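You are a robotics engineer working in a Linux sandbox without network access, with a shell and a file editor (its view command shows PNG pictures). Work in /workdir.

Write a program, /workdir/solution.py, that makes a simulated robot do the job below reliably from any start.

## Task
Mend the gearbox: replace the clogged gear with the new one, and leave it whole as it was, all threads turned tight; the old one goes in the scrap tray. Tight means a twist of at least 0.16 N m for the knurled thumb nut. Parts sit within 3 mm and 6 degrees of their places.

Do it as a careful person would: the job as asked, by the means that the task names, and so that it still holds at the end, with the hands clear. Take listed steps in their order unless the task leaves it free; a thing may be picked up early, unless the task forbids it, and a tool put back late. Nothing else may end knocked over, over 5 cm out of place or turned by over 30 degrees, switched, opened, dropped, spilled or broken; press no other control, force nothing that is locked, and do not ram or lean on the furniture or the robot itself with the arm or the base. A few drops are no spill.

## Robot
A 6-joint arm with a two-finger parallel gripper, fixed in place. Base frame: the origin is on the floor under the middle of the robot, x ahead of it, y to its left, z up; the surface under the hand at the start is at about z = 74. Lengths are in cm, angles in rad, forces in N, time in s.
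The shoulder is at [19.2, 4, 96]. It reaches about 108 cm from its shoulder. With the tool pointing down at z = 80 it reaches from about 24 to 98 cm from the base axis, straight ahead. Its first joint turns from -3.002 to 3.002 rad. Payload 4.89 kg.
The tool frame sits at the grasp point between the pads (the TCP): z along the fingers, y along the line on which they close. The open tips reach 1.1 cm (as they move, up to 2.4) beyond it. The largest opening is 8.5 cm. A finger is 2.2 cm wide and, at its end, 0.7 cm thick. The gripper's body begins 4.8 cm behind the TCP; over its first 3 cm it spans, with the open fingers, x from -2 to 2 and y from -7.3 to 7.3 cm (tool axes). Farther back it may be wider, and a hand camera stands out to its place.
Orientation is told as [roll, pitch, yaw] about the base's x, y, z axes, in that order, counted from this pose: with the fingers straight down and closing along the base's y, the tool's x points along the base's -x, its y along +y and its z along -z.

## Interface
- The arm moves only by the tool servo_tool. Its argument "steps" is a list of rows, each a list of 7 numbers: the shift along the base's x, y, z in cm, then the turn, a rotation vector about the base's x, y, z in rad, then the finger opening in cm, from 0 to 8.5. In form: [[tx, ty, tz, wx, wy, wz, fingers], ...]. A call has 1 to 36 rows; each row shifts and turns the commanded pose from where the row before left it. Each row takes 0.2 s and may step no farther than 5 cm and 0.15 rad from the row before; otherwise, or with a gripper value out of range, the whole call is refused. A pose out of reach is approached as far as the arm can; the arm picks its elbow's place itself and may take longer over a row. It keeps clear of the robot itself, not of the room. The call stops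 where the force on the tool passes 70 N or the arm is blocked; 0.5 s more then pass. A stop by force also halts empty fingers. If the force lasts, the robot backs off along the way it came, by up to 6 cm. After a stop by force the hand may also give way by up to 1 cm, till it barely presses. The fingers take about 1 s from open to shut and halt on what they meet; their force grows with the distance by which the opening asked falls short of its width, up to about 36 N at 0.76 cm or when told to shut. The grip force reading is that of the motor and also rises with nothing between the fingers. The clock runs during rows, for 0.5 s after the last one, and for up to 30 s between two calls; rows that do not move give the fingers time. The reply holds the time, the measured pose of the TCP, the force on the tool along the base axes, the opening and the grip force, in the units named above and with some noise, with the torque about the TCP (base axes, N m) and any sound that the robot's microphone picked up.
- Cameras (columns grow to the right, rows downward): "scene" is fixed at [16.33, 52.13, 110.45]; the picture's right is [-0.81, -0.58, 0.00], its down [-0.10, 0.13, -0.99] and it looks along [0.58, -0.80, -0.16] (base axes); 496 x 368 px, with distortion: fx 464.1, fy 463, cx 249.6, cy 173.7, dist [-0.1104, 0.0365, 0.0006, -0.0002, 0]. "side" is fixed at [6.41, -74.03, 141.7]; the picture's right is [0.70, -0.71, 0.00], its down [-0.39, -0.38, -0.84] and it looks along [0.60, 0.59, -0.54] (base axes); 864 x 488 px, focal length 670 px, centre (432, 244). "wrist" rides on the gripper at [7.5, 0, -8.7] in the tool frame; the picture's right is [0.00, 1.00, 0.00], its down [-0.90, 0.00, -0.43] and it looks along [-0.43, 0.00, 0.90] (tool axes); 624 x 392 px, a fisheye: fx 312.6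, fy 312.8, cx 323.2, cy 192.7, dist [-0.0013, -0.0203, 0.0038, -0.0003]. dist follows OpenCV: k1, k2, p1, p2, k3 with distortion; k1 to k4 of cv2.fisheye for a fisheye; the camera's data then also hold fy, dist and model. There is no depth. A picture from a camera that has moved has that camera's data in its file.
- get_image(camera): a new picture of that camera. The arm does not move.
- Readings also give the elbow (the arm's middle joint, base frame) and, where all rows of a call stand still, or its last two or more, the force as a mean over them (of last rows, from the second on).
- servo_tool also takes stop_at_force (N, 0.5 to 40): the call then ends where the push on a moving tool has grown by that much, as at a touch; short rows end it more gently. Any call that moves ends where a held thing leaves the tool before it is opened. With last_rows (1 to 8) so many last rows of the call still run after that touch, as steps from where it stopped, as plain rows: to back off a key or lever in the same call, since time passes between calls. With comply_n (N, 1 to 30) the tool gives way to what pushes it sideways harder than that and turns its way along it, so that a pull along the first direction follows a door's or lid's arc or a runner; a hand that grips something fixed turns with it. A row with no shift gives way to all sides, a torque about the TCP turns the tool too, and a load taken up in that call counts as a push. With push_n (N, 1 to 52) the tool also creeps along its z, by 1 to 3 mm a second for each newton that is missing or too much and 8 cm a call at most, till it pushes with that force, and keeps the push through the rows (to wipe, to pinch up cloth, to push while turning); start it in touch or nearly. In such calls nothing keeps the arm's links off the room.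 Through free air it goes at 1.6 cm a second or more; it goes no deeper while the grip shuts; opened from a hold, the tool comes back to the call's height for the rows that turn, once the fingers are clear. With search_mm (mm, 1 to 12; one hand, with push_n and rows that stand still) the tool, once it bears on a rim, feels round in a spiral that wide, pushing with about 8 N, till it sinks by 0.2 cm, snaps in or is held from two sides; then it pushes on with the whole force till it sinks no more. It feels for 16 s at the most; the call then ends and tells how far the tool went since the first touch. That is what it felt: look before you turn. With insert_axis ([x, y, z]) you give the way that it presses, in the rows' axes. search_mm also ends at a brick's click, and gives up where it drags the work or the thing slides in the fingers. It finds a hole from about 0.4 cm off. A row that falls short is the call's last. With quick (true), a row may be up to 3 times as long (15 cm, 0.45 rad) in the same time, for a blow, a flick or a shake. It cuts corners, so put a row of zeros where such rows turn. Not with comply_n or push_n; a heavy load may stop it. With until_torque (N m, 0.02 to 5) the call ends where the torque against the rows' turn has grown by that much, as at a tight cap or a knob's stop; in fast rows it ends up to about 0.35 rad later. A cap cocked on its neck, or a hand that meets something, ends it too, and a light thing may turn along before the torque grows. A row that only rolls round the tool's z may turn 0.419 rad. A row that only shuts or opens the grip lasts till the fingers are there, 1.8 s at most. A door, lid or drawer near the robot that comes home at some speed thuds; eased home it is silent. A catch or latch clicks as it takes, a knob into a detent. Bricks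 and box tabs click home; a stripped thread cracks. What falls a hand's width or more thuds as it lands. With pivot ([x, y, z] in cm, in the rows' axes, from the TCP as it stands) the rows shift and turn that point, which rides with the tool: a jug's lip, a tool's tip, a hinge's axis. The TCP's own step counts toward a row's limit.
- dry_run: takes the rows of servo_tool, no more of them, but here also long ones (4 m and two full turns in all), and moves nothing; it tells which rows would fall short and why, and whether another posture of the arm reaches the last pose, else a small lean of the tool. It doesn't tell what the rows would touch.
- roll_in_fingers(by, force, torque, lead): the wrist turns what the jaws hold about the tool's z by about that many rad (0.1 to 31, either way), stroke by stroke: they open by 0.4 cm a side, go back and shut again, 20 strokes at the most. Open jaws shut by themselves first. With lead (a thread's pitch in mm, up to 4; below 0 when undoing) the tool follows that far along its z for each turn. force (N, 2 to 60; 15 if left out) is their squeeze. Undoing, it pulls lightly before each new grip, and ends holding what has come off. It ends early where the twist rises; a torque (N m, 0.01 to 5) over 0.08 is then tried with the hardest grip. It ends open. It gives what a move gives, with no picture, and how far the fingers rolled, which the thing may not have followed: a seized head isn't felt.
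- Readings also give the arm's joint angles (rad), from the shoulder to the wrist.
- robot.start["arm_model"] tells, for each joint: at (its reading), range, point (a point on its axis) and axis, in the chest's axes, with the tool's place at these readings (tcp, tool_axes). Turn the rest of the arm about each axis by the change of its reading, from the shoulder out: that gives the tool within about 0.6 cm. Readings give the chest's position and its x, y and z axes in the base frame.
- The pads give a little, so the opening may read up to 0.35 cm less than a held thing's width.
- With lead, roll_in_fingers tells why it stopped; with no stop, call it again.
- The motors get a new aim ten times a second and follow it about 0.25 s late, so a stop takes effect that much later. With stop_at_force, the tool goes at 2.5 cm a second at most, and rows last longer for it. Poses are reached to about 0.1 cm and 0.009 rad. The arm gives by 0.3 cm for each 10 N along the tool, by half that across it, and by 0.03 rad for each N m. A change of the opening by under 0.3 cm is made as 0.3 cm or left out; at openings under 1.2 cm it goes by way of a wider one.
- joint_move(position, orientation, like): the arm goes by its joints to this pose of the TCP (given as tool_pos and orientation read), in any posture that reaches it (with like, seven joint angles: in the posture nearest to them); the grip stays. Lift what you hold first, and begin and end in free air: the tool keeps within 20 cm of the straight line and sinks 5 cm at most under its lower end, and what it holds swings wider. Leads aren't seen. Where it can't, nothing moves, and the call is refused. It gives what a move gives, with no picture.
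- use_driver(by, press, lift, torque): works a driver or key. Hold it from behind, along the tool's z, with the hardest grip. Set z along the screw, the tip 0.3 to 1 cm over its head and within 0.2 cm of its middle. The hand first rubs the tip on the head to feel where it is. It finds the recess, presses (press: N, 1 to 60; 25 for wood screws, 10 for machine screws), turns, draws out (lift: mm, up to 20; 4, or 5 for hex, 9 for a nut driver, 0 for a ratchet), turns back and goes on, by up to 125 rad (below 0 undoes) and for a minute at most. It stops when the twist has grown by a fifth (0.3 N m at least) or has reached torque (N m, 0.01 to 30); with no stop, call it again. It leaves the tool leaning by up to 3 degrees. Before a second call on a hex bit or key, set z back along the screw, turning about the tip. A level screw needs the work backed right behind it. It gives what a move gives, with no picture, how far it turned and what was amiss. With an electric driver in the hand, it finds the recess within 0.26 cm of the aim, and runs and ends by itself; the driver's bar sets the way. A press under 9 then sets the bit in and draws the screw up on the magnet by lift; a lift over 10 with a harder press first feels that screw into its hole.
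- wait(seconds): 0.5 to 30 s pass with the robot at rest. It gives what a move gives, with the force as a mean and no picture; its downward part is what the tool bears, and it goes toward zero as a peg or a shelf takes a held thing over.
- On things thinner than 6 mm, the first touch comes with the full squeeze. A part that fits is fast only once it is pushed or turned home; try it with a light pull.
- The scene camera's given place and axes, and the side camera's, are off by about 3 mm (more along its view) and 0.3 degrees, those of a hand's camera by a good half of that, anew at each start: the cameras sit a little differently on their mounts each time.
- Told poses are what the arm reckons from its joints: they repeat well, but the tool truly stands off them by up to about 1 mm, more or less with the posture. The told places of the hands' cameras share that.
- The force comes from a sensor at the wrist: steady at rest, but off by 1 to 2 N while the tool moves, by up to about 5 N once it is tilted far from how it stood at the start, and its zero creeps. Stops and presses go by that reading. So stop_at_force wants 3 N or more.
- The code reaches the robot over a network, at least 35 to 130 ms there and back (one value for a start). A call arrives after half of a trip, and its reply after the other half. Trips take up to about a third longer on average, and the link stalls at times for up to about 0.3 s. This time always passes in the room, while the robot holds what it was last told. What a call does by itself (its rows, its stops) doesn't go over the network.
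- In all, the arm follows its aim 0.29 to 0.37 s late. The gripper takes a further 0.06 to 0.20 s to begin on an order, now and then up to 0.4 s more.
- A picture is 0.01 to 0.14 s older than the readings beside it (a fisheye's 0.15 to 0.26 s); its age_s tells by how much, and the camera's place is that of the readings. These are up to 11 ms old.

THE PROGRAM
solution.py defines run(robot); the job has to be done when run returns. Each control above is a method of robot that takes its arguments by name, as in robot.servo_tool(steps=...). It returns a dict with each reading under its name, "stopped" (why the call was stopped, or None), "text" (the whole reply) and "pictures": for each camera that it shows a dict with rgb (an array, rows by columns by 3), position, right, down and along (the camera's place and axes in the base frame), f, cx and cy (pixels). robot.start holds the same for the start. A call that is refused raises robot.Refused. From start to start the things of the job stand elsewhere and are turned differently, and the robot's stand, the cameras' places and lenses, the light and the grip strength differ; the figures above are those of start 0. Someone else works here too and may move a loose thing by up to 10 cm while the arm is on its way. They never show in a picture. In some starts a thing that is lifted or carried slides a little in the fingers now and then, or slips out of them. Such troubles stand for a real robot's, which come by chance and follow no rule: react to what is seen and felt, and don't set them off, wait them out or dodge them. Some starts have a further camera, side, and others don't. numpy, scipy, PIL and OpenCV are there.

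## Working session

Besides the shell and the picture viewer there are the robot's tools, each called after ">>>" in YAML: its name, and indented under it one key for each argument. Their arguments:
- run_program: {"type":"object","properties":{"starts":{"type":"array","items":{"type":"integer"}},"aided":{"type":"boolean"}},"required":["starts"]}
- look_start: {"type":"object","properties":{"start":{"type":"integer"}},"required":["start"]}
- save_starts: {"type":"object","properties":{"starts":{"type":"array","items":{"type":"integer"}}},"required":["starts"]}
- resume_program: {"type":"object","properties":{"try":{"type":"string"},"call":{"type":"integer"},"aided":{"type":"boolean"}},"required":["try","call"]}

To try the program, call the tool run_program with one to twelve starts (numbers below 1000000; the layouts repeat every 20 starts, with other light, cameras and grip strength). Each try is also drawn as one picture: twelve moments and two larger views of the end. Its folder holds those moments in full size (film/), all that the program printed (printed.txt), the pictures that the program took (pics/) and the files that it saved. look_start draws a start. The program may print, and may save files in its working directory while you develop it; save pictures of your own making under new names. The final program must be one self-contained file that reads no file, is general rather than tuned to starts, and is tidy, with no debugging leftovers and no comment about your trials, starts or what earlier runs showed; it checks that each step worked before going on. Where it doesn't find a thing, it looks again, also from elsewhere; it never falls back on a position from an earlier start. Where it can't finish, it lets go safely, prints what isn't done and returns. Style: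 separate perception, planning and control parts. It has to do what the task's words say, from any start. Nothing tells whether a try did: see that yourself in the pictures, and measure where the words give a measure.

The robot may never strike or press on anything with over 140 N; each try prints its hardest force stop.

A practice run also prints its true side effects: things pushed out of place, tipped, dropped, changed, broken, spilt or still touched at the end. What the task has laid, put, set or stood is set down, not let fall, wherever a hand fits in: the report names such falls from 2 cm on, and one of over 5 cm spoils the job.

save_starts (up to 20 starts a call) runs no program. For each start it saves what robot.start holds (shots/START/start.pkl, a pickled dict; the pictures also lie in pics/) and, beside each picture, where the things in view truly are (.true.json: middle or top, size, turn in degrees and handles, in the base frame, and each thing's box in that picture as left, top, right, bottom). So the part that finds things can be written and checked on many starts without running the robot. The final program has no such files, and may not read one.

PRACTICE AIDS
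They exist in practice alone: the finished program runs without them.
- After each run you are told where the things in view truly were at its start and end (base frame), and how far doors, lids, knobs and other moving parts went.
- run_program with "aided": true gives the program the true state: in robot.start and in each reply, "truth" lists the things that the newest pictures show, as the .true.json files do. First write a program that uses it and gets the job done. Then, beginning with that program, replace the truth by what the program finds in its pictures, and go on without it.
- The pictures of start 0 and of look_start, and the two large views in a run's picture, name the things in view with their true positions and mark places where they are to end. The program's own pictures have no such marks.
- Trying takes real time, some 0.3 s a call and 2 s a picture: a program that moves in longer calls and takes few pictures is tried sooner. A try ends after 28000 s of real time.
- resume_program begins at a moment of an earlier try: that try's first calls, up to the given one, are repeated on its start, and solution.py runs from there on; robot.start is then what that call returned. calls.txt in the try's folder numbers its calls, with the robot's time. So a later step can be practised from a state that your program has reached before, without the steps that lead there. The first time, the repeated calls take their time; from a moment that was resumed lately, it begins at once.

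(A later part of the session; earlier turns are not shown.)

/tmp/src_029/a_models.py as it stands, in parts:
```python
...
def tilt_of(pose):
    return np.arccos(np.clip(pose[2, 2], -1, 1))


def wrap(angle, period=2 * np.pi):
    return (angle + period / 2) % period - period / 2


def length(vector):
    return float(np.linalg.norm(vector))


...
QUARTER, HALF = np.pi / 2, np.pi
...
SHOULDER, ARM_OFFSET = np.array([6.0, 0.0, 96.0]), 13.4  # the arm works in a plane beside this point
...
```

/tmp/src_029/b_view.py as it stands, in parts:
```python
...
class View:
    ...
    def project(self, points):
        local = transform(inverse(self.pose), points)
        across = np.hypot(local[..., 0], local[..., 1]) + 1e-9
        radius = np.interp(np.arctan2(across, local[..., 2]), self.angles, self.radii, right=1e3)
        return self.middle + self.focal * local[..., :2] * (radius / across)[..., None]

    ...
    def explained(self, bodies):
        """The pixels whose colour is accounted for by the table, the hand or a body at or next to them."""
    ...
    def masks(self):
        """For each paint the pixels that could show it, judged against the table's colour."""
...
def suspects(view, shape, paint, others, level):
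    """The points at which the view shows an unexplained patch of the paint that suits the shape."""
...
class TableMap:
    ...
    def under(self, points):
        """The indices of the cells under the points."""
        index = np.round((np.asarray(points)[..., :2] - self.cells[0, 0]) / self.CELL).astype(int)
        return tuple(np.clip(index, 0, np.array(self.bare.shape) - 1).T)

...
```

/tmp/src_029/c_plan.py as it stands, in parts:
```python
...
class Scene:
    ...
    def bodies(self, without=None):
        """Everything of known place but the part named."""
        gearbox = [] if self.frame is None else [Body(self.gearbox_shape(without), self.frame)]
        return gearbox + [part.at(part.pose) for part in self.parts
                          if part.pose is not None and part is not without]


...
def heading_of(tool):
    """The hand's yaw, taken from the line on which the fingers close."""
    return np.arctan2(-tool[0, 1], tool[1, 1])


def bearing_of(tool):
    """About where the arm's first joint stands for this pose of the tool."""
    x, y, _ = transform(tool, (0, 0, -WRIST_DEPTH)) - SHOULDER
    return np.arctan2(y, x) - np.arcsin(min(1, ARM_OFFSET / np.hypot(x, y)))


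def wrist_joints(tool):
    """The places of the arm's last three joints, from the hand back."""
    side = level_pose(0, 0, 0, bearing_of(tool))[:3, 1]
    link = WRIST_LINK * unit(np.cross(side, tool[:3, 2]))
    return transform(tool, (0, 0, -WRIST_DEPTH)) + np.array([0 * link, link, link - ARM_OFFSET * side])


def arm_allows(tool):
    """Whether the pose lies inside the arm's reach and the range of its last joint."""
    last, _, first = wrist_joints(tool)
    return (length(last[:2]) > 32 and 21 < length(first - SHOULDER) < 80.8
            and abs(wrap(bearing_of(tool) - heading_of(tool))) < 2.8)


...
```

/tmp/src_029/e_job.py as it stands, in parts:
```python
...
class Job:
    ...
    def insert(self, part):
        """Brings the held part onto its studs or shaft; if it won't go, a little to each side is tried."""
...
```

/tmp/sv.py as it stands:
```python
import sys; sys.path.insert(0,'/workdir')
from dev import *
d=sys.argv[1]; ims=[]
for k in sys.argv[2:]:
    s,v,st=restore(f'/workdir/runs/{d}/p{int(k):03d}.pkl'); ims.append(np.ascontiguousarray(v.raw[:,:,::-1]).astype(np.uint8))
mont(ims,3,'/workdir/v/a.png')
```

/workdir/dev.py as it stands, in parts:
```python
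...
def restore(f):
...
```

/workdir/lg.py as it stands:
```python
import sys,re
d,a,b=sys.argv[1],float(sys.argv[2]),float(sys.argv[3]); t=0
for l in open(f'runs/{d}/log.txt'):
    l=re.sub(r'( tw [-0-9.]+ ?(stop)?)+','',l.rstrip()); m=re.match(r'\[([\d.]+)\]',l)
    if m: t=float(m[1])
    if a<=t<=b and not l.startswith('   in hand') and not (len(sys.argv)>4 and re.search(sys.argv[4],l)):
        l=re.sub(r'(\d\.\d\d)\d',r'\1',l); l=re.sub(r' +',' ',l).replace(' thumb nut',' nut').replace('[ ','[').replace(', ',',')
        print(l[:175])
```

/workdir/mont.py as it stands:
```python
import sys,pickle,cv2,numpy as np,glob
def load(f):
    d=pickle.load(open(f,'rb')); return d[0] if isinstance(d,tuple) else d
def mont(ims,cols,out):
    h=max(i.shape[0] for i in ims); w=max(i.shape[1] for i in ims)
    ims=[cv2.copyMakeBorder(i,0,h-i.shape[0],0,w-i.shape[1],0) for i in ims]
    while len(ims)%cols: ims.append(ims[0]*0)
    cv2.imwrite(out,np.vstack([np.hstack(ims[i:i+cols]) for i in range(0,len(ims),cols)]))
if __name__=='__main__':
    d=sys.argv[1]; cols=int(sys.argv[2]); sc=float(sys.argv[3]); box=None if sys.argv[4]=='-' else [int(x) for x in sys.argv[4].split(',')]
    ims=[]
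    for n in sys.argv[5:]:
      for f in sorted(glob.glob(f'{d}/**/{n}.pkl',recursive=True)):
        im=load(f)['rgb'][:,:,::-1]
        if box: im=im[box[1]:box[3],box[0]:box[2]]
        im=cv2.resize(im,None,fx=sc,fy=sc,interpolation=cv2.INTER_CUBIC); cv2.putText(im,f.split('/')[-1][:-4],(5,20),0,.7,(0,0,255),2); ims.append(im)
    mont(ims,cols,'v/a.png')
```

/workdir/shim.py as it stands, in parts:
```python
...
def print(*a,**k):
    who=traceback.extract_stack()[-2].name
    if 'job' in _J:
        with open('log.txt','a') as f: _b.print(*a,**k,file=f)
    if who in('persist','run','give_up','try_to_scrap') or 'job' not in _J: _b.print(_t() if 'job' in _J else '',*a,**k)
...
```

>>> run_program:
  starts: [56,57,58,59,60,61,62,63,64,65,66,67]
  aided: true

```text
start 56: the program ran to its end; ended at 1316 s after 599 calls; force stops 0; side effects: none; picture: runs/029_start56/film.png
truly, at the start (base frame, cm): new gear middle [50.4, -9.3, 74.7], turned 155.0 degrees; filament guide middle [63.0, -10.7, 80.7], turned -90.0 degrees; large reduction gear middle [63.0, -10.0, 82.4], turned -90.0 degrees; gear cover middle [63.0, -10.0, 82.6], turned -90.0 degrees; bracket fan middle [63.0, -10.0, 84.4], turned -90.0 degrees; knurled thumb nut middle [58.8, -10.0, 85.2], turned -90.0 degrees; knurled thumb nut middle [67.2, -10.0, 85.2], turned -90.0 degrees; scrap tray top [69.0, -40.0, 74.4], turned -90.0 degrees
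truly, at the end (base frame, cm): new gear middle [63.0, -9.9, 80.5], turned -155.0 degrees; filament guide middle [62.9, -10.7, 80.7], turned -90.0 degrees; large reduction gear middle [63.0, -10.0, 82.4], turned -80.0 degrees; gear cover middle [63.0, -9.9, 82.6], turned -90.0 degrees; bracket fan middle [63.0, -9.9, 84.4], turned -90.0 degrees; knurled thumb nut middle [58.8, -10.0, 85.2], turned 111.0 degrees; knurled thumb nut middle [67.2, -10.0, 85.2], turned -25.0 degrees; clogged gear middle [69.0, -39.9, 75.1], turned -125.0 degrees; scrap tray top [69.0, -40.0, 74.4], turned -90.0 degrees; scrap tray middle [69.0, -40.0, 75.5], turned -90.0 degrees; leaflet middle [95.8, -18.7, 87.3], turned -96.0 degrees
[266.2] take off the first thumb nut: injected
[413.7] take off the large gear: it slipped out of the fingers
[477.1] take off the filament guide: injected
[542.1] scrap the clogged gear: it slipped out of the fingers
[633.8] fit the new gear: injected
[835.5] fit the fan bracket: injected
[893.6] fit the fan bracket: it had to be drawn into the open first
[1090.9] fit the second thumb nut: injected
[1316.2] The gearbox is mended.

start 57: the program ran to its end; ended at 1171 s after 531 calls; force stops 0; side effects: ex clogged was dropped, not set down; picture: runs/029_start57/film.png
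truly, at the start (base frame, cm): new gear middle [68.6, -26.6, 74.7], turned 35.0 degrees; filament guide middle [73.0, -15.7, 80.7], turned -90.0 degrees; large reduction gear middle [73.0, -15.0, 82.4], turned -90.0 degrees; gear cover middle [73.0, -15.0, 82.6], turned -90.0 degrees; bracket fan middle [73.0, -15.0, 84.4], turned -90.0 degrees; knurled thumb nut middle [68.8, -15.0, 85.2], turned -90.0 degrees; knurled thumb nut middle [77.2, -15.0, 85.2], turned -90.0 degrees; scrap tray top [79.0, -45.0, 74.4], turned -90.0 degrees
truly, at the end (base frame, cm): new gear middle [73.0, -15.0, 80.5], turned -142.0 degrees; filament guide middle [73.0, -15.7, 80.7], turned -91.0 degrees; large reduction gear middle [73.0, -14.9, 82.4], turned -89.0 degrees; gear cover middle [73.0, -15.0, 82.6], turned -90.0 degrees; bracket fan middle [73.0, -14.9, 84.4], turned 90.0 degrees; knurled thumb nut middle [68.8, -15.0, 85.2], turned 3.0 degrees; knurled thumb nut middle [77.2, -15.0, 85.2], turned 1.0 degrees; clogged gear middle [78.9, -44.9, 75.1], turned -138.0 degrees; scrap tray top [79.0, -44.9, 74.4], turned -90.0 degrees; scrap tray middle [79.0, -44.9, 75.5], turned -90.0 degrees; leaflet middle [105.9, -20.6, 87.3], turned -98.0 degrees
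[311.3] take off the fan bracket: injected
[495.0] take off the gear cover: injected
[633.7] scrap the clogged gear: injected
[695.4] fit the new gear: injected
[887.7] fit the fan bracket: it slipped out of the fingers
[1170.7] The gearbox is mended.

start 58: the program ran to its end; ended at 1039 s after 420 calls; force stops 0; side effects: none; picture: runs/029_start58/film.png
truly, at the start (base frame, cm): new gear middle [46.9, -11.5, 74.7], turned 15.0 degrees; filament guide middle [63.0, -10.7, 80.7], turned -90.0 degrees; large reduction gear middle [63.0, -10.0, 82.4], turned -90.0 degrees; gear cover middle [63.0, -10.0, 82.6], turned -90.0 degrees; bracket fan middle [63.0, -10.0, 84.4], turned -90.0 degrees; knurled thumb nut middle [58.8, -10.0, 85.2], turned -90.0 degrees; knurled thumb nut middle [67.2, -10.0, 85.2], turned -90.0 degrees; scrap tray top [69.0, -40.0, 74.4], turned -90.0 degrees
truly, at the end (base frame, cm): new gear middle [46.9, -11.5, 74.7], turned 15.0 degrees; filament guide middle [44.9, 38.2, 76.1], turned -24.0 degrees; large reduction gear middle [48.1, -1.6, 74.9], turned -89.0 degrees; gear cover middle [58.3, 14.0, 75.1], turned -146.0 degrees; bracket fan middle [52.9, -33.8, 74.7], turned -89.0 degrees; knurled thumb nut middle [54.1, -22.0, 75.2], turned -102.0 degrees; knurled thumb nut middle [57.5, 4.0, 75.2], turned -106.0 degrees; clogged gear middle [63.0, -10.0, 80.5], turned -90.0 degrees; scrap tray top [69.1, -40.1, 74.4], turned -90.0 degrees
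[295.0] take off the fan bracket: injected
[356.3] take off the gear cover: injected
[418.6] take off the large gear: injected
[420.9] take off the large gear: it lies on its seat
[472.3] take off the filament guide: injected
[1039.3] Stopped: the filament guide can't be stood upright. Not done: take off the filament guide, scrap the clogged gear, fit the new gear, fit the filament guide, fit the large gear, fit the gear cover, fit the fan bracket, fit the first thumb nut, fit the second thumb nut, see that the clogged gear is in the tray.

start 59: the program ran to its end; ended at 877 s after 384 calls; force stops 0; side effects: none; picture: runs/029_start59/film.png
truly, at the start (base frame, cm): new gear middle [52.2, -17.1, 74.7], turned -123.0 degrees; filament guide middle [63.0, -10.7, 80.7], turned -90.0 degrees; large reduction gear middle [63.0, -10.0, 82.4], turned -90.0 degrees; gear cover middle [63.0, -10.0, 82.6], turned -90.0 degrees; bracket fan middle [63.0, -10.0, 84.4], turned -90.0 degrees; knurled thumb nut middle [58.8, -10.0, 85.2], turned -90.0 degrees; knurled thumb nut middle [67.2, -10.0, 85.2], turned -90.0 degrees; clogged gear middle [63.0, -10.0, 80.5], turned -90.0 degrees; scrap tray top [69.0, -40.0, 74.4], turned -90.0 degrees; scrap tray middle [69.0, -40.0, 75.5], turned -90.0 degrees
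truly, at the end (base frame, cm): new gear middle [52.2, -17.1, 74.7], turned -123.0 degrees; filament guide middle [63.0, -10.7, 80.7], turned -90.0 degrees; large reduction gear middle [63.0, -10.0, 82.4], turned -90.0 degrees; gear cover middle [29.1, 6.6, 75.1], turned -176.0 degrees; bracket fan middle [59.9, 8.4, 74.7], turned -72.0 degrees; knurled thumb nut middle [59.5, -24.6, 75.2], turned 123.0 degrees; knurled thumb nut middle [48.1, -8.1, 75.2], turned -74.0 degrees; clogged gear middle [63.0, -10.0, 80.5], turned -90.0 degrees; scrap tray top [69.0, -40.0, 74.4], turned -90.0 degrees; leaflet middle [98.5, -1.6, 87.3], turned -93.0 degrees
[159.0] take off the second thumb nut: injected
[496.0] take off the first thumb nut: injected
[736.6] take off the fan bracket: injected
[799.1] take off the gear cover: injected
[877.0] Stopped: the gear cover wasn't found. Not done: take off the gear cover, take off the large gear, take off the filament guide, scrap the clogged gear, fit the new gear, fit the filament guide, fit the large gear, fit the gear cover, fit the fan bracket, fit the first thumb nut, fit the second thumb nut, see that the clogged gear is in the tray.

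start 60: the program ran to its end; ended at 797 s after 331 calls; force stops 0; side effects: none; picture: runs/029_start60/film.png
truly, at the start (base frame, cm): new gear middle [63.8, -30.5, 74.7], turned 106.0 degrees; filament guide middle [63.0, -15.7, 80.7], turned -90.0 degrees; large reduction gear middle [63.0, -15.0, 82.4], turned -90.0 degrees; gear cover middle [63.0, -15.0, 82.6], turned -90.0 degrees; bracket fan middle [63.0, -15.0, 84.4], turned -90.0 degrees; knurled thumb nut middle [58.8, -15.0, 85.2], turned -90.0 degrees; knurled thumb nut middle [67.2, -15.0, 85.2], turned -90.0 degrees; clogged gear middle [63.0, -15.0, 80.5], turned -90.0 degrees; scrap tray top [69.0, -45.0, 74.4], turned -90.0 degrees
truly, at the end (base frame, cm): new gear middle [63.8, -30.5, 74.7], turned 106.0 degrees; filament guide middle [63.0, -15.7, 80.7], turned -90.0 degrees; large reduction gear middle [63.0, -15.0, 82.4], turned -90.0 degrees; gear cover middle [63.0, -15.0, 82.6], turned -90.0 degrees; bracket fan middle [63.0, -15.0, 84.4], turned -90.0 degrees; knurled thumb nut middle [47.9, -15.4, 75.2], turned -101.0 degrees; knurled thumb nut middle [83.0, 3.0, 75.2], turned -173.0 degrees; clogged gear middle [63.0, -15.0, 80.5], turned -90.0 degrees; scrap tray top [69.0, -45.0, 74.4], turned -90.0 degrees; small stock carton middle [103.0, 31.0, 78.5], turned -93.0 degrees
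[268.1] take off the first thumb nut: injected
[702.3] take off the first thumb nut: the arm fell short of its goal
[705.1] take off the first thumb nut: the arm fell short of its goal
[734.9] take off the first thumb nut: the arm fell short of its goal
[737.9] take off the first thumb nut: the arm fell short of its goal
[775.4] take off the first thumb nut: the arm fell short of its goal
[778.3] take off the first thumb nut: the arm fell short of its goal
[792.7] take off the first thumb nut: the arm fell short of its goal
[797.3] The hand couldn't be cleared: the arm fell short of its goal.
[797.3] Stopped: no success in 8 attempts. Not done: take off the first thumb nut, take off the fan bracket, take off the gear cover, take off the large gear, take off the filament guide, scrap the clogged gear, fit the new gear, fit the filament guide, fit the large gear, fit the gear cover, fit the fan bracket, fit the first thumb nut, fit the second thumb nut, see that the clogged gear is in the tray.

start 61: the program ran to its end; ended at 1554 s after 754 calls; force stops 0; side effects: none; picture: runs/029_start61/film.png
truly, at the start (base frame, cm): new gear middle [66.8, -17.2, 74.7], turned -135.0 degrees; filament guide middle [58.0, -10.7, 80.7], turned -90.0 degrees; large reduction gear middle [58.0, -10.0, 82.4], turned -90.0 degrees; gear cover middle [58.0, -10.0, 82.6], turned -90.0 degrees; bracket fan middle [58.0, -10.0, 84.4], turned -90.0 degrees; knurled thumb nut middle [53.8, -10.0, 85.2], turned -90.0 degrees; knurled thumb nut middle [62.2, -10.0, 85.2], turned -90.0 degrees; scrap tray top [64.0, -40.0, 74.4], turned -90.0 degrees; leaflet middle [81.6, -6.4, 87.3], turned -86.0 degrees; scrap tray middle [64.0, -40.0, 75.5], turned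 -90.0 degrees
truly, at the end (base frame, cm): new gear middle [58.0, -10.0, 80.5], turned 162.0 degrees; filament guide middle [58.0, -10.7, 80.7], turned -90.0 degrees; large reduction gear middle [58.0, -10.0, 82.4], turned -90.0 degrees; gear cover middle [58.0, -10.0, 82.6], turned -90.0 degrees; bracket fan middle [58.1, -9.9, 84.4], turned -90.0 degrees; knurled thumb nut middle [53.8, -10.0, 85.2], turned 136.0 degrees; knurled thumb nut middle [62.2, -10.0, 85.2], turned 63.0 degrees; clogged gear middle [64.0, -40.2, 75.1], turned 21.0 degrees; scrap tray top [64.0, -40.2, 74.4], turned -91.0 degrees; scrap tray middle [64.0, -40.2, 75.5], turned -91.0 degrees
[261.3] take off the first thumb nut: injected
[564.2] take off the filament guide: injected
[678.8] scrap the clogged gear: injected
[762.0] scrap the clogged gear: the arm fell short of its goal
[767.1] scrap the clogged gear: the arm fell short of its goal
[936.6] fit the new gear: injected
[1115.1] fit the fan bracket: injected
[1340.2] fit the second thumb nut: injected
[1553.7] The gearbox is mended.

start 62: the program ran to its end; ended at 1746 s after 741 calls; force stops 0; side effects: none; picture: runs/029_start62/film.png
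truly, at the start (base frame, cm): new gear middle [79.8, -3.4, 74.7], turned 88.0 degrees; filament guide middle [63.0, -10.7, 80.7], turned -90.0 degrees; large reduction gear middle [63.0, -10.0, 82.4], turned -90.0 degrees; gear cover middle [63.0, -10.0, 82.6], turned -90.0 degrees; bracket fan middle [63.0, -10.0, 84.4], turned -90.0 degrees; knurled thumb nut middle [58.8, -10.0, 85.2], turned -90.0 degrees; knurled thumb nut middle [67.2, -10.0, 85.2], turned -90.0 degrees; clogged gear middle [63.0, -10.0, 80.5], turned -90.0 degrees; scrap tray top [69.0, -40.0, 74.4], turned -90.0 degrees
truly, at the end (base frame, cm): new gear middle [63.0, -9.9, 80.5], turned -127.0 degrees; filament guide middle [63.0, -10.7, 80.7], turned -89.0 degrees; large reduction gear middle [63.0, -10.0, 82.4], turned -89.0 degrees; gear cover middle [63.0, -9.9, 82.6], turned 90.0 degrees; bracket fan middle [63.0, -10.0, 84.4], turned -90.0 degrees; knurled thumb nut middle [58.8, -10.0, 85.2], turned -6.0 degrees; knurled thumb nut middle [67.2, -10.0, 85.2], turned -69.0 degrees; clogged gear middle [68.9, -40.0, 75.1], turned -150.0 degrees; scrap tray top [69.0, -40.0, 74.4], turned -90.0 degrees; scrap tray middle [69.0, -40.0, 75.5], turned -90.0 degrees; leaflet middle [93.9, -16.4, 87.3], turned -95.0 degrees
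[309.0] take off the fan bracket: injected
[377.1] take off the gear cover: injected
[590.9] take off the filament guide: injected
[819.2] fit the new gear: injected
[1020.8] fit the large gear: injected
[1173.8] fit the first thumb nut: injected
[1745.6] The gearbox is mended.

start 63: the program ran to its end; ended at 1550 s after 703 calls; force stops 0; side effects: none; picture: runs/029_start63/film.png
truly, at the start (base frame, cm): new gear middle [62.0, -40.8, 74.7], turned -75.0 degrees; filament guide middle [53.0, -20.7, 80.7], turned -90.0 degrees; large reduction gear middle [53.0, -20.0, 82.4], turned -90.0 degrees; gear cover middle [53.0, -20.0, 82.6], turned -90.0 degrees; bracket fan middle [53.0, -20.0, 84.4], turned -90.0 degrees; knurled thumb nut middle [48.8, -20.0, 85.2], turned -90.0 degrees; knurled thumb nut middle [57.2, -20.0, 85.2], turned -90.0 degrees; scrap tray top [59.0, -50.0, 74.4], turned -90.0 degrees; scrap tray middle [59.0, -50.0, 75.5], turned -90.0 degrees
truly, at the end (base frame, cm): new gear middle [53.0, -20.0, 80.5], turned 62.0 degrees; filament guide middle [53.0, -20.8, 80.7], turned -90.0 degrees; large reduction gear middle [53.0, -20.0, 82.4], turned 33.0 degrees; gear cover middle [53.0, -19.9, 82.6], turned -90.0 degrees; bracket fan middle [53.0, -19.9, 84.4], turned -90.0 degrees; knurled thumb nut middle [48.8, -20.0, 85.2], turned 2.0 degrees; knurled thumb nut middle [57.2, -19.9, 85.2], turned 124.0 degrees; clogged gear middle [59.0, -50.1, 75.1], turned -139.0 degrees; scrap tray top [59.1, -50.2, 74.4], turned -89.0 degrees; scrap tray middle [59.1, -50.2, 75.5], turned -89.0 degrees
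[268.1] take off the first thumb nut: injected
[430.6] take off the fan bracket: injected
[602.2] scrap the clogged gear: injected
[671.0] fit the new gear: injected
[673.8] fit the new gear: it lies on its seat
[707.0] fit the filament guide: injected
[896.8] fit the large gear: injected
[961.3] fit the large gear: it slipped out of the fingers
[1188.8] fit the large gear: it has shifted in the fingers
[1209.1] fit the large gear: it slipped out of the fingers
[1549.7] The gearbox is mended.

start 64: the program ran to its end; ended at 868 s after 398 calls; force stops 0; side effects: ex clogged was dropped, not set down; picture: runs/029_start64/film.png
truly, at the start (base frame, cm): new gear middle [65.8, -13.9, 74.7], turned 37.0 degrees; filament guide middle [68.0, -25.7, 80.7], turned -90.0 degrees; large reduction gear middle [68.0, -25.0, 82.4], turned -90.0 degrees; gear cover middle [68.0, -25.0, 82.6], turned -90.0 degrees; bracket fan middle [68.0, -25.0, 84.4], turned -90.0 degrees; knurled thumb nut middle [63.8, -25.0, 85.2], turned -90.0 degrees; knurled thumb nut middle [72.2, -25.0, 85.2], turned -90.0 degrees; scrap tray top [74.0, -55.0, 74.4], turned -90.0 degrees
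truly, at the end (base frame, cm): new gear middle [65.8, -13.9, 74.7], turned 37.0 degrees; filament guide middle [62.8, 6.3, 74.9], turned 135.0 degrees; large reduction gear middle [64.5, -3.5, 74.9], turned -90.0 degrees; gear cover middle [57.7, -36.8, 75.1], turned -83.0 degrees; bracket fan middle [54.1, -11.5, 74.7], turned -90.0 degrees; knurled thumb nut middle [53.0, -26.0, 75.2], turned -92.0 degrees; knurled thumb nut middle [62.9, -39.2, 75.2], turned -98.0 degrees; clogged gear middle [80.3, -50.7, 74.9], turned -84.0 degrees; scrap tray top [74.0, -55.0, 74.4], turned -90.0 degrees; scrap tray middle [74.0, -55.0, 75.5], turned -90.0 degrees; leaflet middle [100.1, -20.9, 87.3], turned -79.0 degrees
[322.3] take off the gear cover: injected
[419.7] take off the filament guide: injected
[573.8] take off the filament guide: it slipped out of the fingers
[646.0] scrap the clogged gear: injected
[677.5] scrap the clogged gear: the arm fell short of its goal
[707.4] scrap the clogged gear: the arm fell short of its goal
[740.5] scrap the clogged gear: the arm fell short of its goal
[770.4] scrap the clogged gear: the arm fell short of its goal
[803.3] scrap the clogged gear: the arm fell short of its goal
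[834.2] scrap the clogged gear: the arm fell short of its goal
[865.3] scrap the clogged gear: the arm fell short of its goal
[868.2] The hand couldn't be cleared: the arm fell short of its goal.
[868.2] Stopped: no success in 8 attempts. Not done: scrap the clogged gear, fit the new gear, fit the filament guide, fit the large gear, fit the gear cover, fit the fan bracket, fit the first thumb nut, fit the second thumb nut, see that the clogged gear is in the tray.

start 65: the program ran to its end; ended at 2062 s after 914 calls; force stops 0; side effects: none; picture: runs/029_start65/film.png
truly, at the start (base frame, cm): new gear middle [61.5, -27.2, 74.7], turned 172.0 degrees; filament guide middle [63.0, -15.7, 80.7], turned -90.0 degrees; large reduction gear middle [63.0, -15.0, 82.4], turned -90.0 degrees; gear cover middle [63.0, -15.0, 82.6], turned -90.0 degrees; bracket fan middle [63.0, -15.0, 84.4], turned -90.0 degrees; knurled thumb nut middle [58.8, -15.0, 85.2], turned -90.0 degrees; knurled thumb nut middle [67.2, -15.0, 85.2], turned -90.0 degrees; scrap tray top [69.0, -45.0, 74.4], turned -90.0 degrees
truly, at the end (base frame, cm): new gear middle [63.0, -15.0, 80.5], turned 31.0 degrees; filament guide middle [63.0, -15.7, 80.7], turned -90.0 degrees; large reduction gear middle [63.0, -14.9, 82.4], turned -89.0 degrees; gear cover middle [63.1, -15.0, 82.6], turned 90.0 degrees; bracket fan middle [63.1, -15.0, 84.4], turned -90.0 degrees; knurled thumb nut middle [58.8, -14.9, 85.2], turned -63.0 degrees; knurled thumb nut middle [67.2, -14.9, 85.2], turned -48.0 degrees; clogged gear middle [68.9, -44.9, 75.1], turned -133.0 degrees; scrap tray top [69.0, -45.0, 74.4], turned -90.0 degrees; scrap tray middle [69.0, -45.0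, 75.5], turned -90.0 degrees; leaflet middle [87.2, -22.1, 87.3], turned -94.0 degrees
[288.1] take off the fan bracket: injected
[541.8] take off the gear cover: injected
[751.7] take off the filament guide: injected
[817.1] scrap the clogged gear: injected
[913.5] fit the new gear: injected
[1064.6] fit the new gear: it didn't go on
[1070.6] fit the new gear: it slipped out of the fingers
[1153.3] fit the filament guide: it slipped out of the fingers
[1216.2] fit the filament guide: it had to be drawn into the open first
[1470.7] fit the large gear: injected
[1473.2] fit the large gear: it lies on its seat
[1605.4] fit the first thumb nut: injected
[2062.4] The gearbox is mended.

start 66: the program ran to its end; ended at 960 s after 379 calls; force stops 0; side effects: none; picture: runs/029_start66/film.png
truly, at the start (base frame, cm): new gear middle [55.5, -0.1, 74.7], turned 24.0 degrees; filament guide middle [58.0, -10.7, 80.7], turned -90.0 degrees; large reduction gear middle [58.0, -10.0, 82.4], turned -90.0 degrees; gear cover middle [58.0, -10.0, 82.6], turned -90.0 degrees; bracket fan middle [58.0, -10.0, 84.4], turned -90.0 degrees; knurled thumb nut middle [53.8, -10.0, 85.2], turned -90.0 degrees; knurled thumb nut middle [62.2, -10.0, 85.2], turned -90.0 degrees; scrap tray top [64.0, -40.0, 74.4], turned -90.0 degrees
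truly, at the end (base frame, cm): new gear middle [55.5, -0.1, 74.7], turned 24.0 degrees; filament guide middle [38.3, 21.8, 76.1], turned -26.0 degrees; large reduction gear middle [42.5, -26.4, 74.9], turned -90.0 degrees; gear cover middle [47.0, 9.0, 75.1], turned -90.0 degrees; bracket fan middle [41.5, -16.5, 74.7], turned -90.0 degrees; knurled thumb nut middle [51.5, -23.5, 75.2], turned -103.0 degrees; knurled thumb nut middle [45.0, -2.5, 75.2], turned -104.0 degrees; clogged gear middle [58.0, -10.0, 80.5], turned -90.0 degrees; scrap tray top [64.0, -40.0, 74.4], turned -90.0 degrees
[390.8] take off the filament guide: injected
[960.0] Stopped: the filament guide can't be stood upright. Not done: take off the filament guide, scrap the clogged gear, fit the new gear, fit the filament guide, fit the large gear, fit the gear cover, fit the fan bracket, fit the first thumb nut, fit the second thumb nut, see that the clogged gear is in the tray.

start 67: the program ran to its end; ended at 1583 s after 697 calls; force stops 0; side effects: none; picture: runs/029_start67/film.png
truly, at the start (base frame, cm): new gear middle [69.7, -16.3, 74.7], turned 134.0 degrees; filament guide middle [73.0, -5.7, 80.7], turned -90.0 degrees; large reduction gear middle [73.0, -5.0, 82.4], turned -90.0 degrees; gear cover middle [73.0, -5.0, 82.6], turned -90.0 degrees; bracket fan middle [73.0, -5.0, 84.4], turned -90.0 degrees; knurled thumb nut middle [68.8, -5.0, 85.2], turned -90.0 degrees; knurled thumb nut middle [77.2, -5.0, 85.2], turned -90.0 degrees; scrap tray top [79.0, -35.0, 74.4], turned -90.0 degrees
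truly, at the end (base frame, cm): new gear middle [73.0, -4.9, 80.5], turned -128.0 degrees; filament guide middle [73.0, -5.7, 80.7], turned -90.0 degrees; large reduction gear middle [73.0, -4.9, 82.4], turned -91.0 degrees; gear cover middle [73.0, -4.9, 82.6], turned -90.0 degrees; bracket fan middle [73.1, -5.0, 84.4], turned -90.0 degrees; knurled thumb nut middle [68.8, -5.0, 85.2], turned -159.0 degrees; knurled thumb nut middle [77.2, -5.0, 85.2], turned 0.0 degrees; clogged gear middle [78.9, -34.9, 75.1], turned -137.0 degrees; scrap tray top [79.0, -35.0, 74.4], turned -90.0 degrees; scrap tray middle [79.0, -35.0, 75.5], turned -90.0 degrees; leaflet middle [104.5, -6.5, 87.3], turned -74.0 degrees
[159.3] take off the second thumb nut: injected
[304.5] take off the first thumb nut: injected
[830.4] scrap the clogged gear: injected
[839.8] scrap the clogged gear: it lies on its seat
[897.9] fit the new gear: injected
[1130.8] fit the filament guide: injected
[1231.7] fit the large gear: injected
[1583.0] The gearbox is mended.
```

```bash
cd /workdir && cat /tmp/t9all.out; echo; python3 lg.py 029_start66 385 970 'confirm|tw |pull' | cut -c1-170 | head -40
```

```text
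221
028_start45 67 second thumb | true tilt 0 | None | 9s | old None
028_start50 82 first thumb  | not there | err 17.28 tilt 46 e 0.71 c 1.00 | 12s | old None
028_start51 25 gear cover | not there | err -1.00 tilt 180 e 0.96 c 0.98 | 23s | old None
028_start51 39 gear cover | not there | err -1.00 tilt 180 e 0.94 c 0.98 | 18s | old lt 3.14 e 0.94 c 0.98 

[390.8] DROP filament guide at [60.44,-10.0,91.44] None z of: [3.49,-2.61] chest position: [0.02,0.0,96.0] chest axes: [[1.0,0.0,0.0],[0.0,1.0,0.0],[0.0,0.0,1.0]]
[392.2] == s08 take off the filament guide
 p15 on_seat filament guide: d [-0.08 -0.06 -0.63] w [-0.00 0.00 -0.00] e 0.22 c 0.01 [([61.7,-20.1,76.1],-103.0,90)]
 p16 leads filament guide: [[61.7,-20.3,74.9]] [([61.7,-20.1,76.1],-103.0,90)]
 p19 anyhow 3 views at [61.17 -20.12 74.90]: [61.54 -20.18 76.16] yaw 0.03 tilt 1.57 e 0.94 c 0.91 cpu 62
[421.5] located filament guide [61.54 -20.18 76.16] yaw 0.02 tilt 1.57 [([61.7,-20.1,76.1],-103.0,90)]
[449.0] located filament guide [61.54 -20.14 76.16] yaw 0.02 tilt 1.57 [([61.7,-20.1,76.1],-103.0,90)]
[459.9] grip 1.76 39.5 miss [-0.02 -0.02 -0.00]
[461.3] free grasp filament guide w 1.73 lean 0.0 heading 0.03 -> tilt 1.05 lean 0.52
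[475.5] touch(3.5) at [49.69,-36.04,77.36] left 2.0 [-0.4,1.5,0.3]
 p21 leads filament guide: [[46.6,-38.4,74.9]] [([47.0,-37.4,76.1],-26.0,90)]
 p24 anyhow 3 views at [47.19 -37.70 74.90]: [46.98 -37.51 76.16] yaw 1.12 tilt 1.57 e 0.91 c 0.91 cpu 65
[510.2] located filament guide [46.98 -37.51 76.16] yaw 1.12 tilt 1.57 [([47.0,-37.4,76.1],-26.0,90)]
[545.2] grip 1.76 40.0 miss [0.04 -0.06 -0.02 ]
[546.5] free grasp filament guide w 1.73 lean 0.0 heading 1.12 -> tilt 1.05 lean 0.52
[562.7] touch(3.5) at [56.66,22.95,77.35] left 1.99 [-0.2,1.5,-0.3]
 p25 leads filament guide: [[54.1,21.6,74.9]] [([54.0,21.6,76.1],-25.0,90)]
 p28 anyhow 3 views at [54.19 21.36 74.90]: [53.94 21.48 76.16] yaw 1.12 tilt 1.57 e 0.89 c 0.89 cpu 33
[596.0] located filament guide [53.94 21.48 76.16] yaw 1.12 tilt 1.57 [([54.0,21.6,76.1],-25.0,90)]
[622.4] grip 1.76 39.8 miss [0.02 -0.01 0.06]
[623.8] free grasp filament guide w 1.73 lean 0.0 heading 1.12 -> tilt 1.05 lean 0.52
[636.1] touch(3.5) at [41.17,23.04,77.44] left 2.08 [0.0,1.5,0.0]
 p29 leads filament guide: [[38.5,21.7,74.9]] [([38.4,21.7,76.1],-26.0,90)]
 p32 anyhow 3 views at [38.56 21.45 74.90]: [38.31 21.57 76.16] yaw 1.12 tilt 1.57 e 0.92 c 0.89 cpu 56
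[669.5] located filament guide [38.31 21.57 76.16] yaw 1.12 tilt 1.57 [([38.4,21.7,76.1],-26.0,90)]
[704.6] grip 1.76 39.5 miss [-0.01 0.00 0.03]
[705.9] free grasp filament guide w 1.73 lean 0.0 heading 1.12 -> tilt 1.05 lean 0.52
[718.5] touch(3.5) at [56.65,23.06,77.44] left 2.08 [-0.3,1.6,0.7]
 p33 leads filament guide: [[54.0,21.7,74.9]] [([53.9,21.7,76.1],-26.0,90)]
 p36 anyhow 3 views at [54.08 21.46 74.90]: [53.83 21.59 76.16] yaw 1.12 tilt 1.57 e 0.91 c 0.89 cpu 25
[751.8] located filament guide [53.83 21.59 76.16] yaw 1.12 tilt 1.57 [([53.9,21.7,76.1],-26.0,90)]
[782.8] grip 1.76 39.6 miss [0.01 -0.02 0.02]
[784.1] free grasp filament guide w 1.73 lean 0.0 heading 1.12 -> tilt 1.05 lean 0.52
[796.3] touch(3.5) at [41.2,23.06,77.38] left 2.02 [-1.0,1.1,0.1]
 p37 leads filament guide: [[38.5,21.7,74.9]] [([38.4,21.7,76.1],-26.0,90)]
 p40 anyhow 3 views at [38.52 21.49 74.90]: [38.31 21.61 76.16] yaw 1.12 tilt 1.57 e 0.89 c 0.88 cpu 27
[829.5] located filament guide [38.31 21.61 76.16] yaw 1.12 tilt 1.57 [([38.4,21.7,76.1],-26.0,90)]
[861.1] grip 1.76 40.3 miss [-0.03 0.01 -0.04]
[862.5] free grasp filament guide w 1.73 lean 0.0 heading 1.12 -> tilt 1.05 lean 0.52
[875.1] touch(3.5) at [56.66,23.06,77.37] left 2.01 [-0.5,1.0,-0.4]
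```

```bash
cd /workdir && python3 lg.py 029_start64 640 745 'confirm|tw |pull' | cut -c1-170 | head -20; grep -n -i 'short\|reach' runs/029_start64/calls.txt | head -5 | cut -c1-400; tail -12 runs/029_start64/calls.txt | cut -c1-250
```

```text
[646.0] DROP clogged gear at [72.53,-47.7,91.97] None 1.74] chest position: [-0.01,0.01,96.0] chest axes: [[1.0,0.001,0.0],[-0.001,1.0,-0.001],[0.0,0.001,1.0]]
[647.1] == s12 scrap the clogged gear
[649.2] located scrap tray [73.99 -55.01 75.49] yaw -0.00 tilt 0.00 [([74.0,-55.0,74.4],-90.0,None),([74.0,-55.0,75.5],-90.0,0)]
 p33 leads clogged gear: [[80.8,-50.8,74.7],[79.0,-50.3,77.5]] [([80.3,-50.7,74.9],-84.0,90)]
scrap the clogged gear: the arm fell short of its goal
[678.5] == s13 scrap the clogged gear
[680.4] located scrap tray [73.97 -55.00 75.49] yaw -0.00 tilt 0.00 [([74.0,-55.0,74.4],-90.0,None),([74.0,-55.0,75.5],-90.0,0)]
 p37 leads clogged gear: [[80.9,-50.8,74.7],[79.1,-50.3,77.5]] [([80.3,-50.7,74.9],-84.0,90)]
scrap the clogged gear: the arm fell short of its goal
[708.3] == s14 scrap the clogged gear
[712.2] located scrap tray [73.97 -54.99 75.49] yaw -0.00 tilt 0.00 [([74.0,-55.0,74.4],-90.0,None),([74.0,-55.0,75.5],-90.0,0)]
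 p41 leads clogged gear: [[80.8,-50.8,74.7],[79.0,-50.3,77.5]] [([80.3,-50.7,74.9],-84.0,90)]
scrap the clogged gear: the arm fell short of its goal
[741.5] == s15 scrap the clogged gear
[743.4] located scrap tray [73.94 -55.01 75.49] yaw -0.00 tilt 0.00 [([74.0,-55.0,74.4],-90.0,None),([74.0,-55.0,75.5],-90.0,0)]
 p45 leads clogged gear: [[80.9,-50.8,74.7],[79.1,-50.4,77.5]] [([80.3,-50.7,74.9],-84.0,90)]
scrap the clogged gear: the arm fell short of its goal
387 844.1 s get_image
388 846.3 s servo_tool
389 852.9 s servo_tool
390 855.0 s servo_tool
391 855.0 s get_image
392 857.2 s servo_tool
393 861.3 s servo_tool
394 864.4 s servo_tool
395 865.3 s servo_tool
396 866.2 s servo_tool
397 867.1 s servo_tool
398 868.2 s servo_tool
```

```bash
cd /workdir && cat > /tmp/dr.py <<'EOF'
import sys; sys.path.insert(0,'/workdir')
from dev import *
def info(t): 
    last,_,first=wrist_joints(t); return f'{t[:3,3]} head {heading_of(t):.2f} lean {HALF-tilt_of(t):.2f} reach {length(first-SHOULDER):.1f} roll {wrap(bearing_of(t)-heading_of(t)):.2f} ok {arm_allows(t)}'
run=sys.argv[1]
for k in sys.argv[2:]:
    s,v,st=restore(f'runs/{run}/{k}.pkl'); print(k,st['time'],'tool',info(st['tool']),'\n      aim ',info(st['aim']))
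EOF
python3 /tmp/dr.py 029_start64 p033 p034 p035 s13 p036 s14 s19;  python3 lg.py 029_start60 260 800 'confirm|tw |pull' | cut -c1-170 | tail -32; ls runs/029_start60 | tr '\n' ' ' | tail -c 400
```

```text
p033 651.6 tool [ 70.13 -46.12  93.93] head -0.00 lean 0.00 reach 71.3 roll -0.79 ok True 
      aim  [ 70.167 -46.145  93.993] head -0.00 lean 0.00 reach 71.4 roll -0.79 ok True
p034 656.2 tool [ 79.11 -49.68  80.32] head -0.03 lean 0.35 reach 69.7 roll -0.74 ok True 
      aim  [ 79.129 -49.652  80.346] head -0.03 lean 0.35 reach 69.7 roll -0.74 ok True
p035 667.2 tool [ 79.75 -49.7   80.35] head -2.22 lean 0.35 reach 70.3 roll 1.46 ok True 
      aim  [ 79.747 -49.709  80.355] head -2.22 lean 0.35 reach 70.2 roll 1.46 ok True
s13 678.5 tool [ 79.32 -49.3   91.34] head -0.24 lean 0.19 reach 81.7 roll -0.54 ok False 
      aim  [ 79.32 -49.3   91.34] head -0.24 lean 0.19 reach 81.7 roll -0.54 ok False
p036 680.4 tool [ 73.97 -55.02  92.02] head 0.00 lean 0.00 reach 79.1 roll -0.84 ok True 
      aim  [ 73.99  -55.016  92.003] head 0.00 lean 0.00 reach 79.1 roll -0.84 ok True
s14 708.3 tool [ 79.37 -49.3   91.12] head -0.50 lean 0.18 reach 81.7 roll -0.29 ok False 
      aim  [ 79.38 -49.3   91.12] head -0.50 lean 0.18 reach 81.7 roll -0.29 ok False
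 p41 anyhow 3 views at [66.50 -38.27 75.31]: None cpu 6
 p42 leads first nut: [[62.6,-15.8,86.3],[81.5,3.1,75.3],[67.8,-37.5,75.9],[70.1,-37.6,75.7],[86.1,9.8,75.3]] [([47.9,-15.4,75.2],-101.0,0),([83.0,3.0,75.2],-173.0,90)]
 p45 leads first nut: [[63.2,-13.3,86.1],[66.3,-36.0,75.3],[70.6,-35.6,75.3],[97.3,23.7,75.3],[102.3,26.1,75.3]] [([47.9,-15.4,75.2],-101.0,0),([83.0,3.0,75.2],-173.0,90)
 p48 anyhow 3 views at [67.76 -38.19 75.31]: None cpu 11
 p51 anyhow 3 views at [93.88 27.15 75.31]: [97.64 28.11 75.58] yaw 2.23 tilt 1.90 e 0.65 c 1.00 cpu 7
[689.0] located first nut [97.64 28.11 75.58] yaw 2.22 tilt 1.90 [([47.9,-15.4,75.2],-101.0,0),([83.0,3.0,75.2],-173.0,90)]
take off the first nut: the arm fell short of its goal
[703.2] == s05 take off the first nut
take off the first nut: the arm fell short of its goal
[706.1] == s06 take off the first nut
 p52 spot first nut: None
 p53 leads first nut: [] [([47.9,-15.4,75.2],-101.0,0),([83.0,3.0,75.2],-173.0,90)]
 p54 leads first nut: [[96.6,37.1,75.3]] [([47.9,-15.4,75.2],-101.0,0),([83.0,3.0,75.2],-173.0,90)]
take off the first nut: the arm fell short of its goal
[736.0] == s07 take off the first nut
take off the first nut: the arm fell short of its goal
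[738.9] == s08 take off the first nut
 p56 leads first nut: [[96.8,23.5,75.3]] [([47.9,-15.4,75.2],-101.0,0),([83.0,3.0,75.2],-173.0,90)]
 p58 leads first nut: [[96.5,36.7,75.3]] [([47.9,-15.4,75.2],-101.0,0),([83.0,3.0,75.2],-173.0,90)]
 p60 leads first nut: [[96.2,24.7,75.3],[96.7,37.7,75.3]] [([47.9,-15.4,75.2],-101.0,0),([83.0,3.0,75.2],-173.0,90)]
 p61 leads first nut: [[96.7,23.7,75.3]] [([47.9,-15.4,75.2],-101.0,0),([83.0,3.0,75.2],-173.0,90)]
 p62 leads first nut: [[99.0,24.9,75.3],[108.5,24.7,75.3]] [([47.9,-15.4,75.2],-101.0,0),([83.0,3.0,75.2],-173.0,90)]
take off the first nut: the arm fell short of its goal
[776.4] == s09 take off the first nut
take off the first nut: the arm fell short of its goal
[779.2] == s10 take off the first nut
 p63 leads first nut: [] [([47.9,-15.4,75.2],-101.0,0),([83.0,3.0,75.2],-173.0,90)]
 p64 leads first nut: [] [([47.9,-15.4,75.2],-101.0,0),([83.0,3.0,75.2],-173.0,90)]
 p65 leads first nut: [[106.5,41.8,75.3]] [([47.9,-15.4,75.2],-101.0,0),([83.0,3.0,75.2],-173.0,90)]
take off the first nut: the arm fell short of its goal
The hand couldn't be cleared: the arm fell short of its goal.
Stopped: no success in 8 attempts. Not done: take off the first nut,take off the fan bracket,take off the gear cover,take off the large gear,take off the filament guide,s
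kl p034.pkl p035.pkl p036.pkl p037.pkl p038.pkl p039.pkl p040.pkl p041.pkl p042.pkl p043.pkl p044.pkl p045.pkl p046.pkl p047.pkl p048.pkl p049.pkl p050.pkl p051.pkl p052.pkl p053.pkl p054.pkl p055.pkl p056.pkl p057.pkl p058.pkl p059.pkl p060.pkl p061.pkl p062.pkl p063.pkl p064.pkl p065.pkl pics printed.txt s01.pkl s02.pkl s03.pkl s04.pkl s05.pkl s06.pkl s07.pkl s08.pkl s09.pkl s10.pkl solution.py Traceback (most recent call last):
  File "/tmp/dr.py", line 7, in <module>
    s,v,st=restore(f'runs/{run}/{k}.pkl'); print(k,st['time'],'tool',info(st['tool']),'\n      aim ',info(st['aim']))
           ~~~~~~~^^^^^^^^^^^^^^^^^^^^^^^
  File "/workdir/dev.py", line 31, in restore
    p,st=pickle.load(open(f,'rb')); s=Scene(); s.frame,s.level=st['frame'],st['level']
                     ~~~~^^^^^^^^
FileNotFoundError: [Errno 2] No such file or directory: 'runs/029_start64/s19.pkl'
```

```bash
cd /workdir && python3 lg.py 029_start60 260 690 'confirm|tw |pull' | sed 's/\[(\[47.9.*//' | cut -c1-170 | head -36; python3 lg.py 029_start59 795 880 'confirm|tw |pull' | cut -c1-170 | head -8; python3 /tmp/sv.py 029_start60 42 45 49 50 51 9
```

```text
[268.1] DROP first nut at [59.49,-10.82,91.64] None z of: [5.06,-0.87] chest position: [0.01,0.0,96.01] chest axes: [[1.0,0.0,0.0],[0.0,1.0,0.0],[0.0,0.0,1.0]]
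[269.3] == s04 take off the first nut
 p7 leads first nut: [[59.9,-10.6,81.0],[61.2,-14.7,86.3],[63.5,-13.4,86.3],[66.9,-37.7,75.5],[63.2,-40.0,77.5],[64.2,-42.7,75.3],[63.2,-42.1,77.5],[64.1,-45.0,75.3],[64.
 p10 anyhow 3 views at [61.39 -14.20 86.28]: None cpu 20
 p13 anyhow 3 views at [61.27 -16.19 86.25]: None cpu 22
 p16 anyhow 3 views at [62.07 -15.40 86.26 ]: None cpu 13
 p17 leads first nut: [[62.4,-23.4,75.3],[68.4,-23.2,75.3],[60.7,-15.2,86.3],[64.5,-15.0,86.3],[67.1,-36.0,75.3]] 
 p20 anyhow 3 views at [63.26 -30.16 76.67]: None cpu 26
 p23 anyhow 3 views at [63.58 -18.74 84.44]: None cpu 26
 p26 anyhow 3 views at [66.08 -38.47 75.31]: None cpu 9
 p27 leads first nut: [[63.1,-42.0,77.3],[64.4,-44.8,75.3]] 
 p30 anyhow 3 views at [63.11 -44.32 77.62]: None cpu 14
 p33 anyhow 3 views at [63.02 -44.67 77.34]: None cpu 11
 p34 leads first nut: [[64.5,-41.9,75.3],[63.1,-43.0,77.1],[64.5,-44.8,75.3]] 
 p35 leads first nut: [[61.1,-16.7,86.3],[67.8,-38.4,75.3],[67.0,-37.5,76.9],[70.0,-38.4,75.3],[69.1,-37.5,76.9]] 
 p38 anyhow 3 views at [63.39 -42.50 77.84]: None cpu 9
 p41 anyhow 3 views at [66.50 -38.27 75.31]: None cpu 6
 p42 leads first nut: [[62.6,-15.8,86.3],[81.5,3.1,75.3],[67.8,-37.5,75.9],[70.1,-37.6,75.7],[86.1,9.8,75.3]] 
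 p45 leads first nut: [[63.2,-13.3,86.1],[66.3,-36.0,75.3],[70.6,-35.6,75.3],[97.3,23.7,75.3],[102.3,26.1,75.3]] 
 p48 anyhow 3 views at [67.76 -38.19 75.31]: None cpu 11
 p51 anyhow 3 views at [93.88 27.15 75.31]: [97.64 28.11 75.58] yaw 2.23 tilt 1.90 e 0.65 c 1.00 cpu 7
[689.0] located first nut [97.64 28.11 75.58] yaw 2.22 tilt 1.90 
take off the first nut: the arm fell short of its goal
[799.1] DROP gear cover at [47.45,0.96,91.44] None of: [3.31,-2.61] chest position: [-0.0,-0.01,96.01] chest axes: [[1.0,0.0,0.0],[0.0,1.0,0.0],[0.0,0.0,1.0]]
[800.2] == s09 take off the gear cover
 p40 leads gear cover: [] [([29.1,6.6,75.1],-176.0,180)]
 p41 leads gear cover: [] [([29.1,6.6,75.1],-176.0,180)]
 p42 leads gear cover: [[30.0,6.4,75.0]] [([29.1,6.6,75.1],-176.0,180)]
 p43 leads gear cover: [[29.4,6.5,75.0]] [([29.1,6.6,75.1],-176.0,180)]
 p44 leads gear cover: [] [([29.1,6.6,75.1],-176.0,180)]
 p45 leads gear cover: [] [([29.1,6.6,75.1],-176.0,180)]
```

View /workdir/v/a.png

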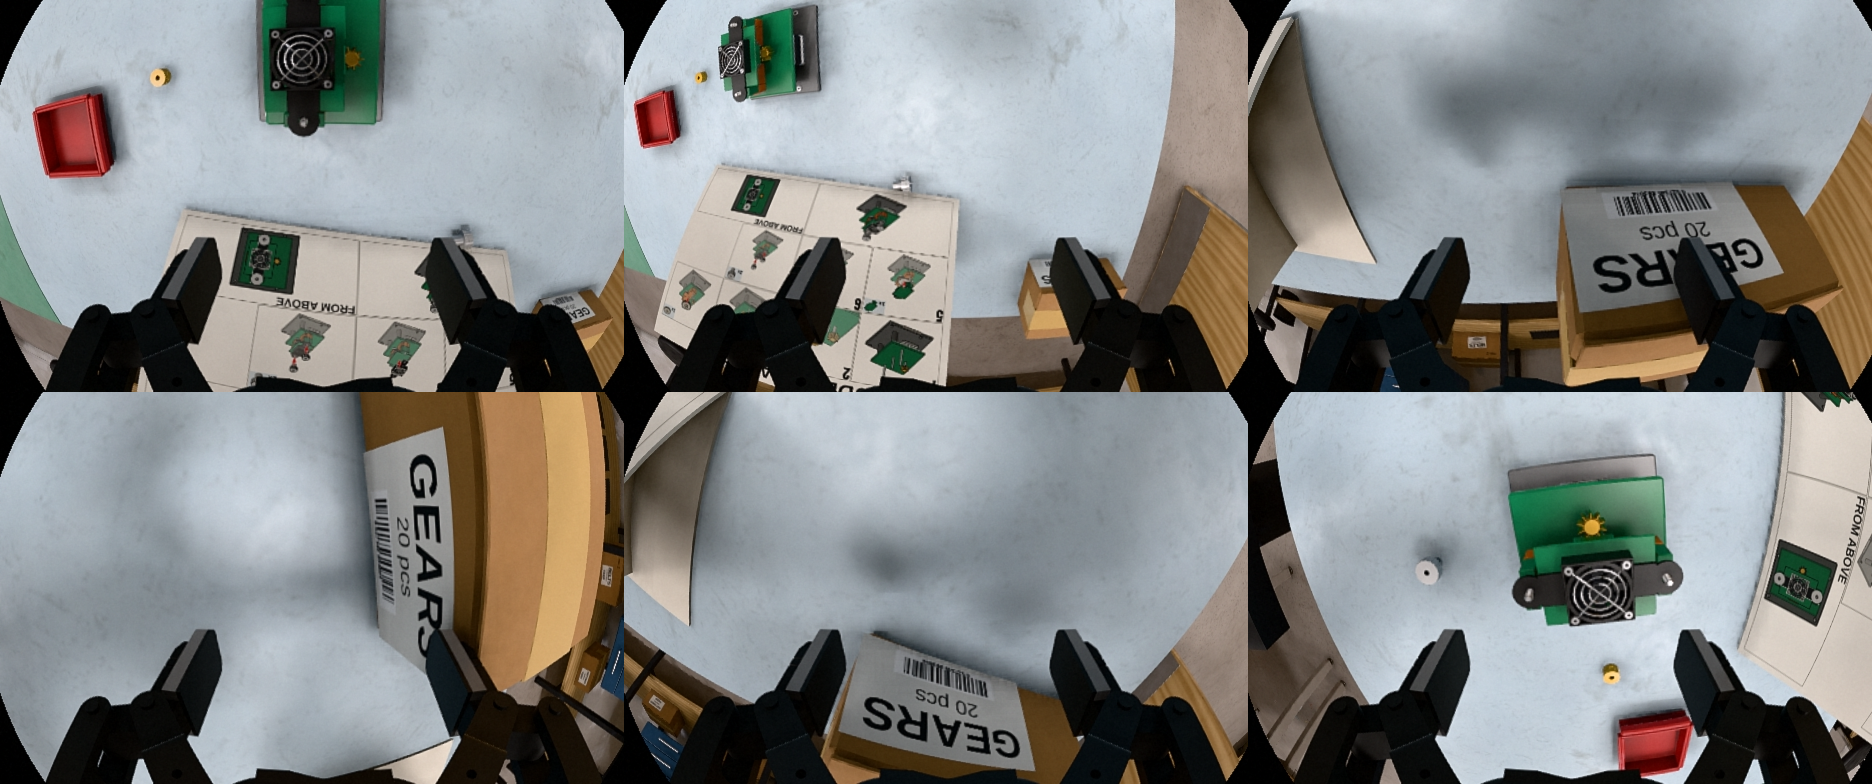

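```bash
cd /workdir && cat > /tmp/dm.py <<'EOF'
import sys; sys.path.insert(0,'/workdir')
from dev import *
run,name=sys.argv[1:3]; A=[];B=[]
for k in sys.argv[3:]:
    s,v,st=restore(f'runs/{run}/p{int(k):03d}.pkl'); q=[x for x in s.parts if name in x.name][0]; o=s.bodies(without=q)
    m=v.masks[q.kind.paint]&~v.explained(o); im=np.ascontiguousarray(v.raw[:,:,::-1]).astype(np.uint8); mi=np.dstack([m*255]*3).astype(np.uint8)
    for p in suspects(v,q.kind.shape,q.kind.paint,o,s.level):
        for I in(im,mi): cv2.circle(I,tuple(v.project(p).astype(int)),9,(0,0,255) if s.map.skyline[s.map.under(p)]<5 else (255,0,0),2)
    A.append(im);B.append(mi)
mont(A+B,len(A),'v/a.png')
EOF
python3 /tmp/dm.py 029_start60 'first thumb' 43 45 7
```

```text
(no output)
```

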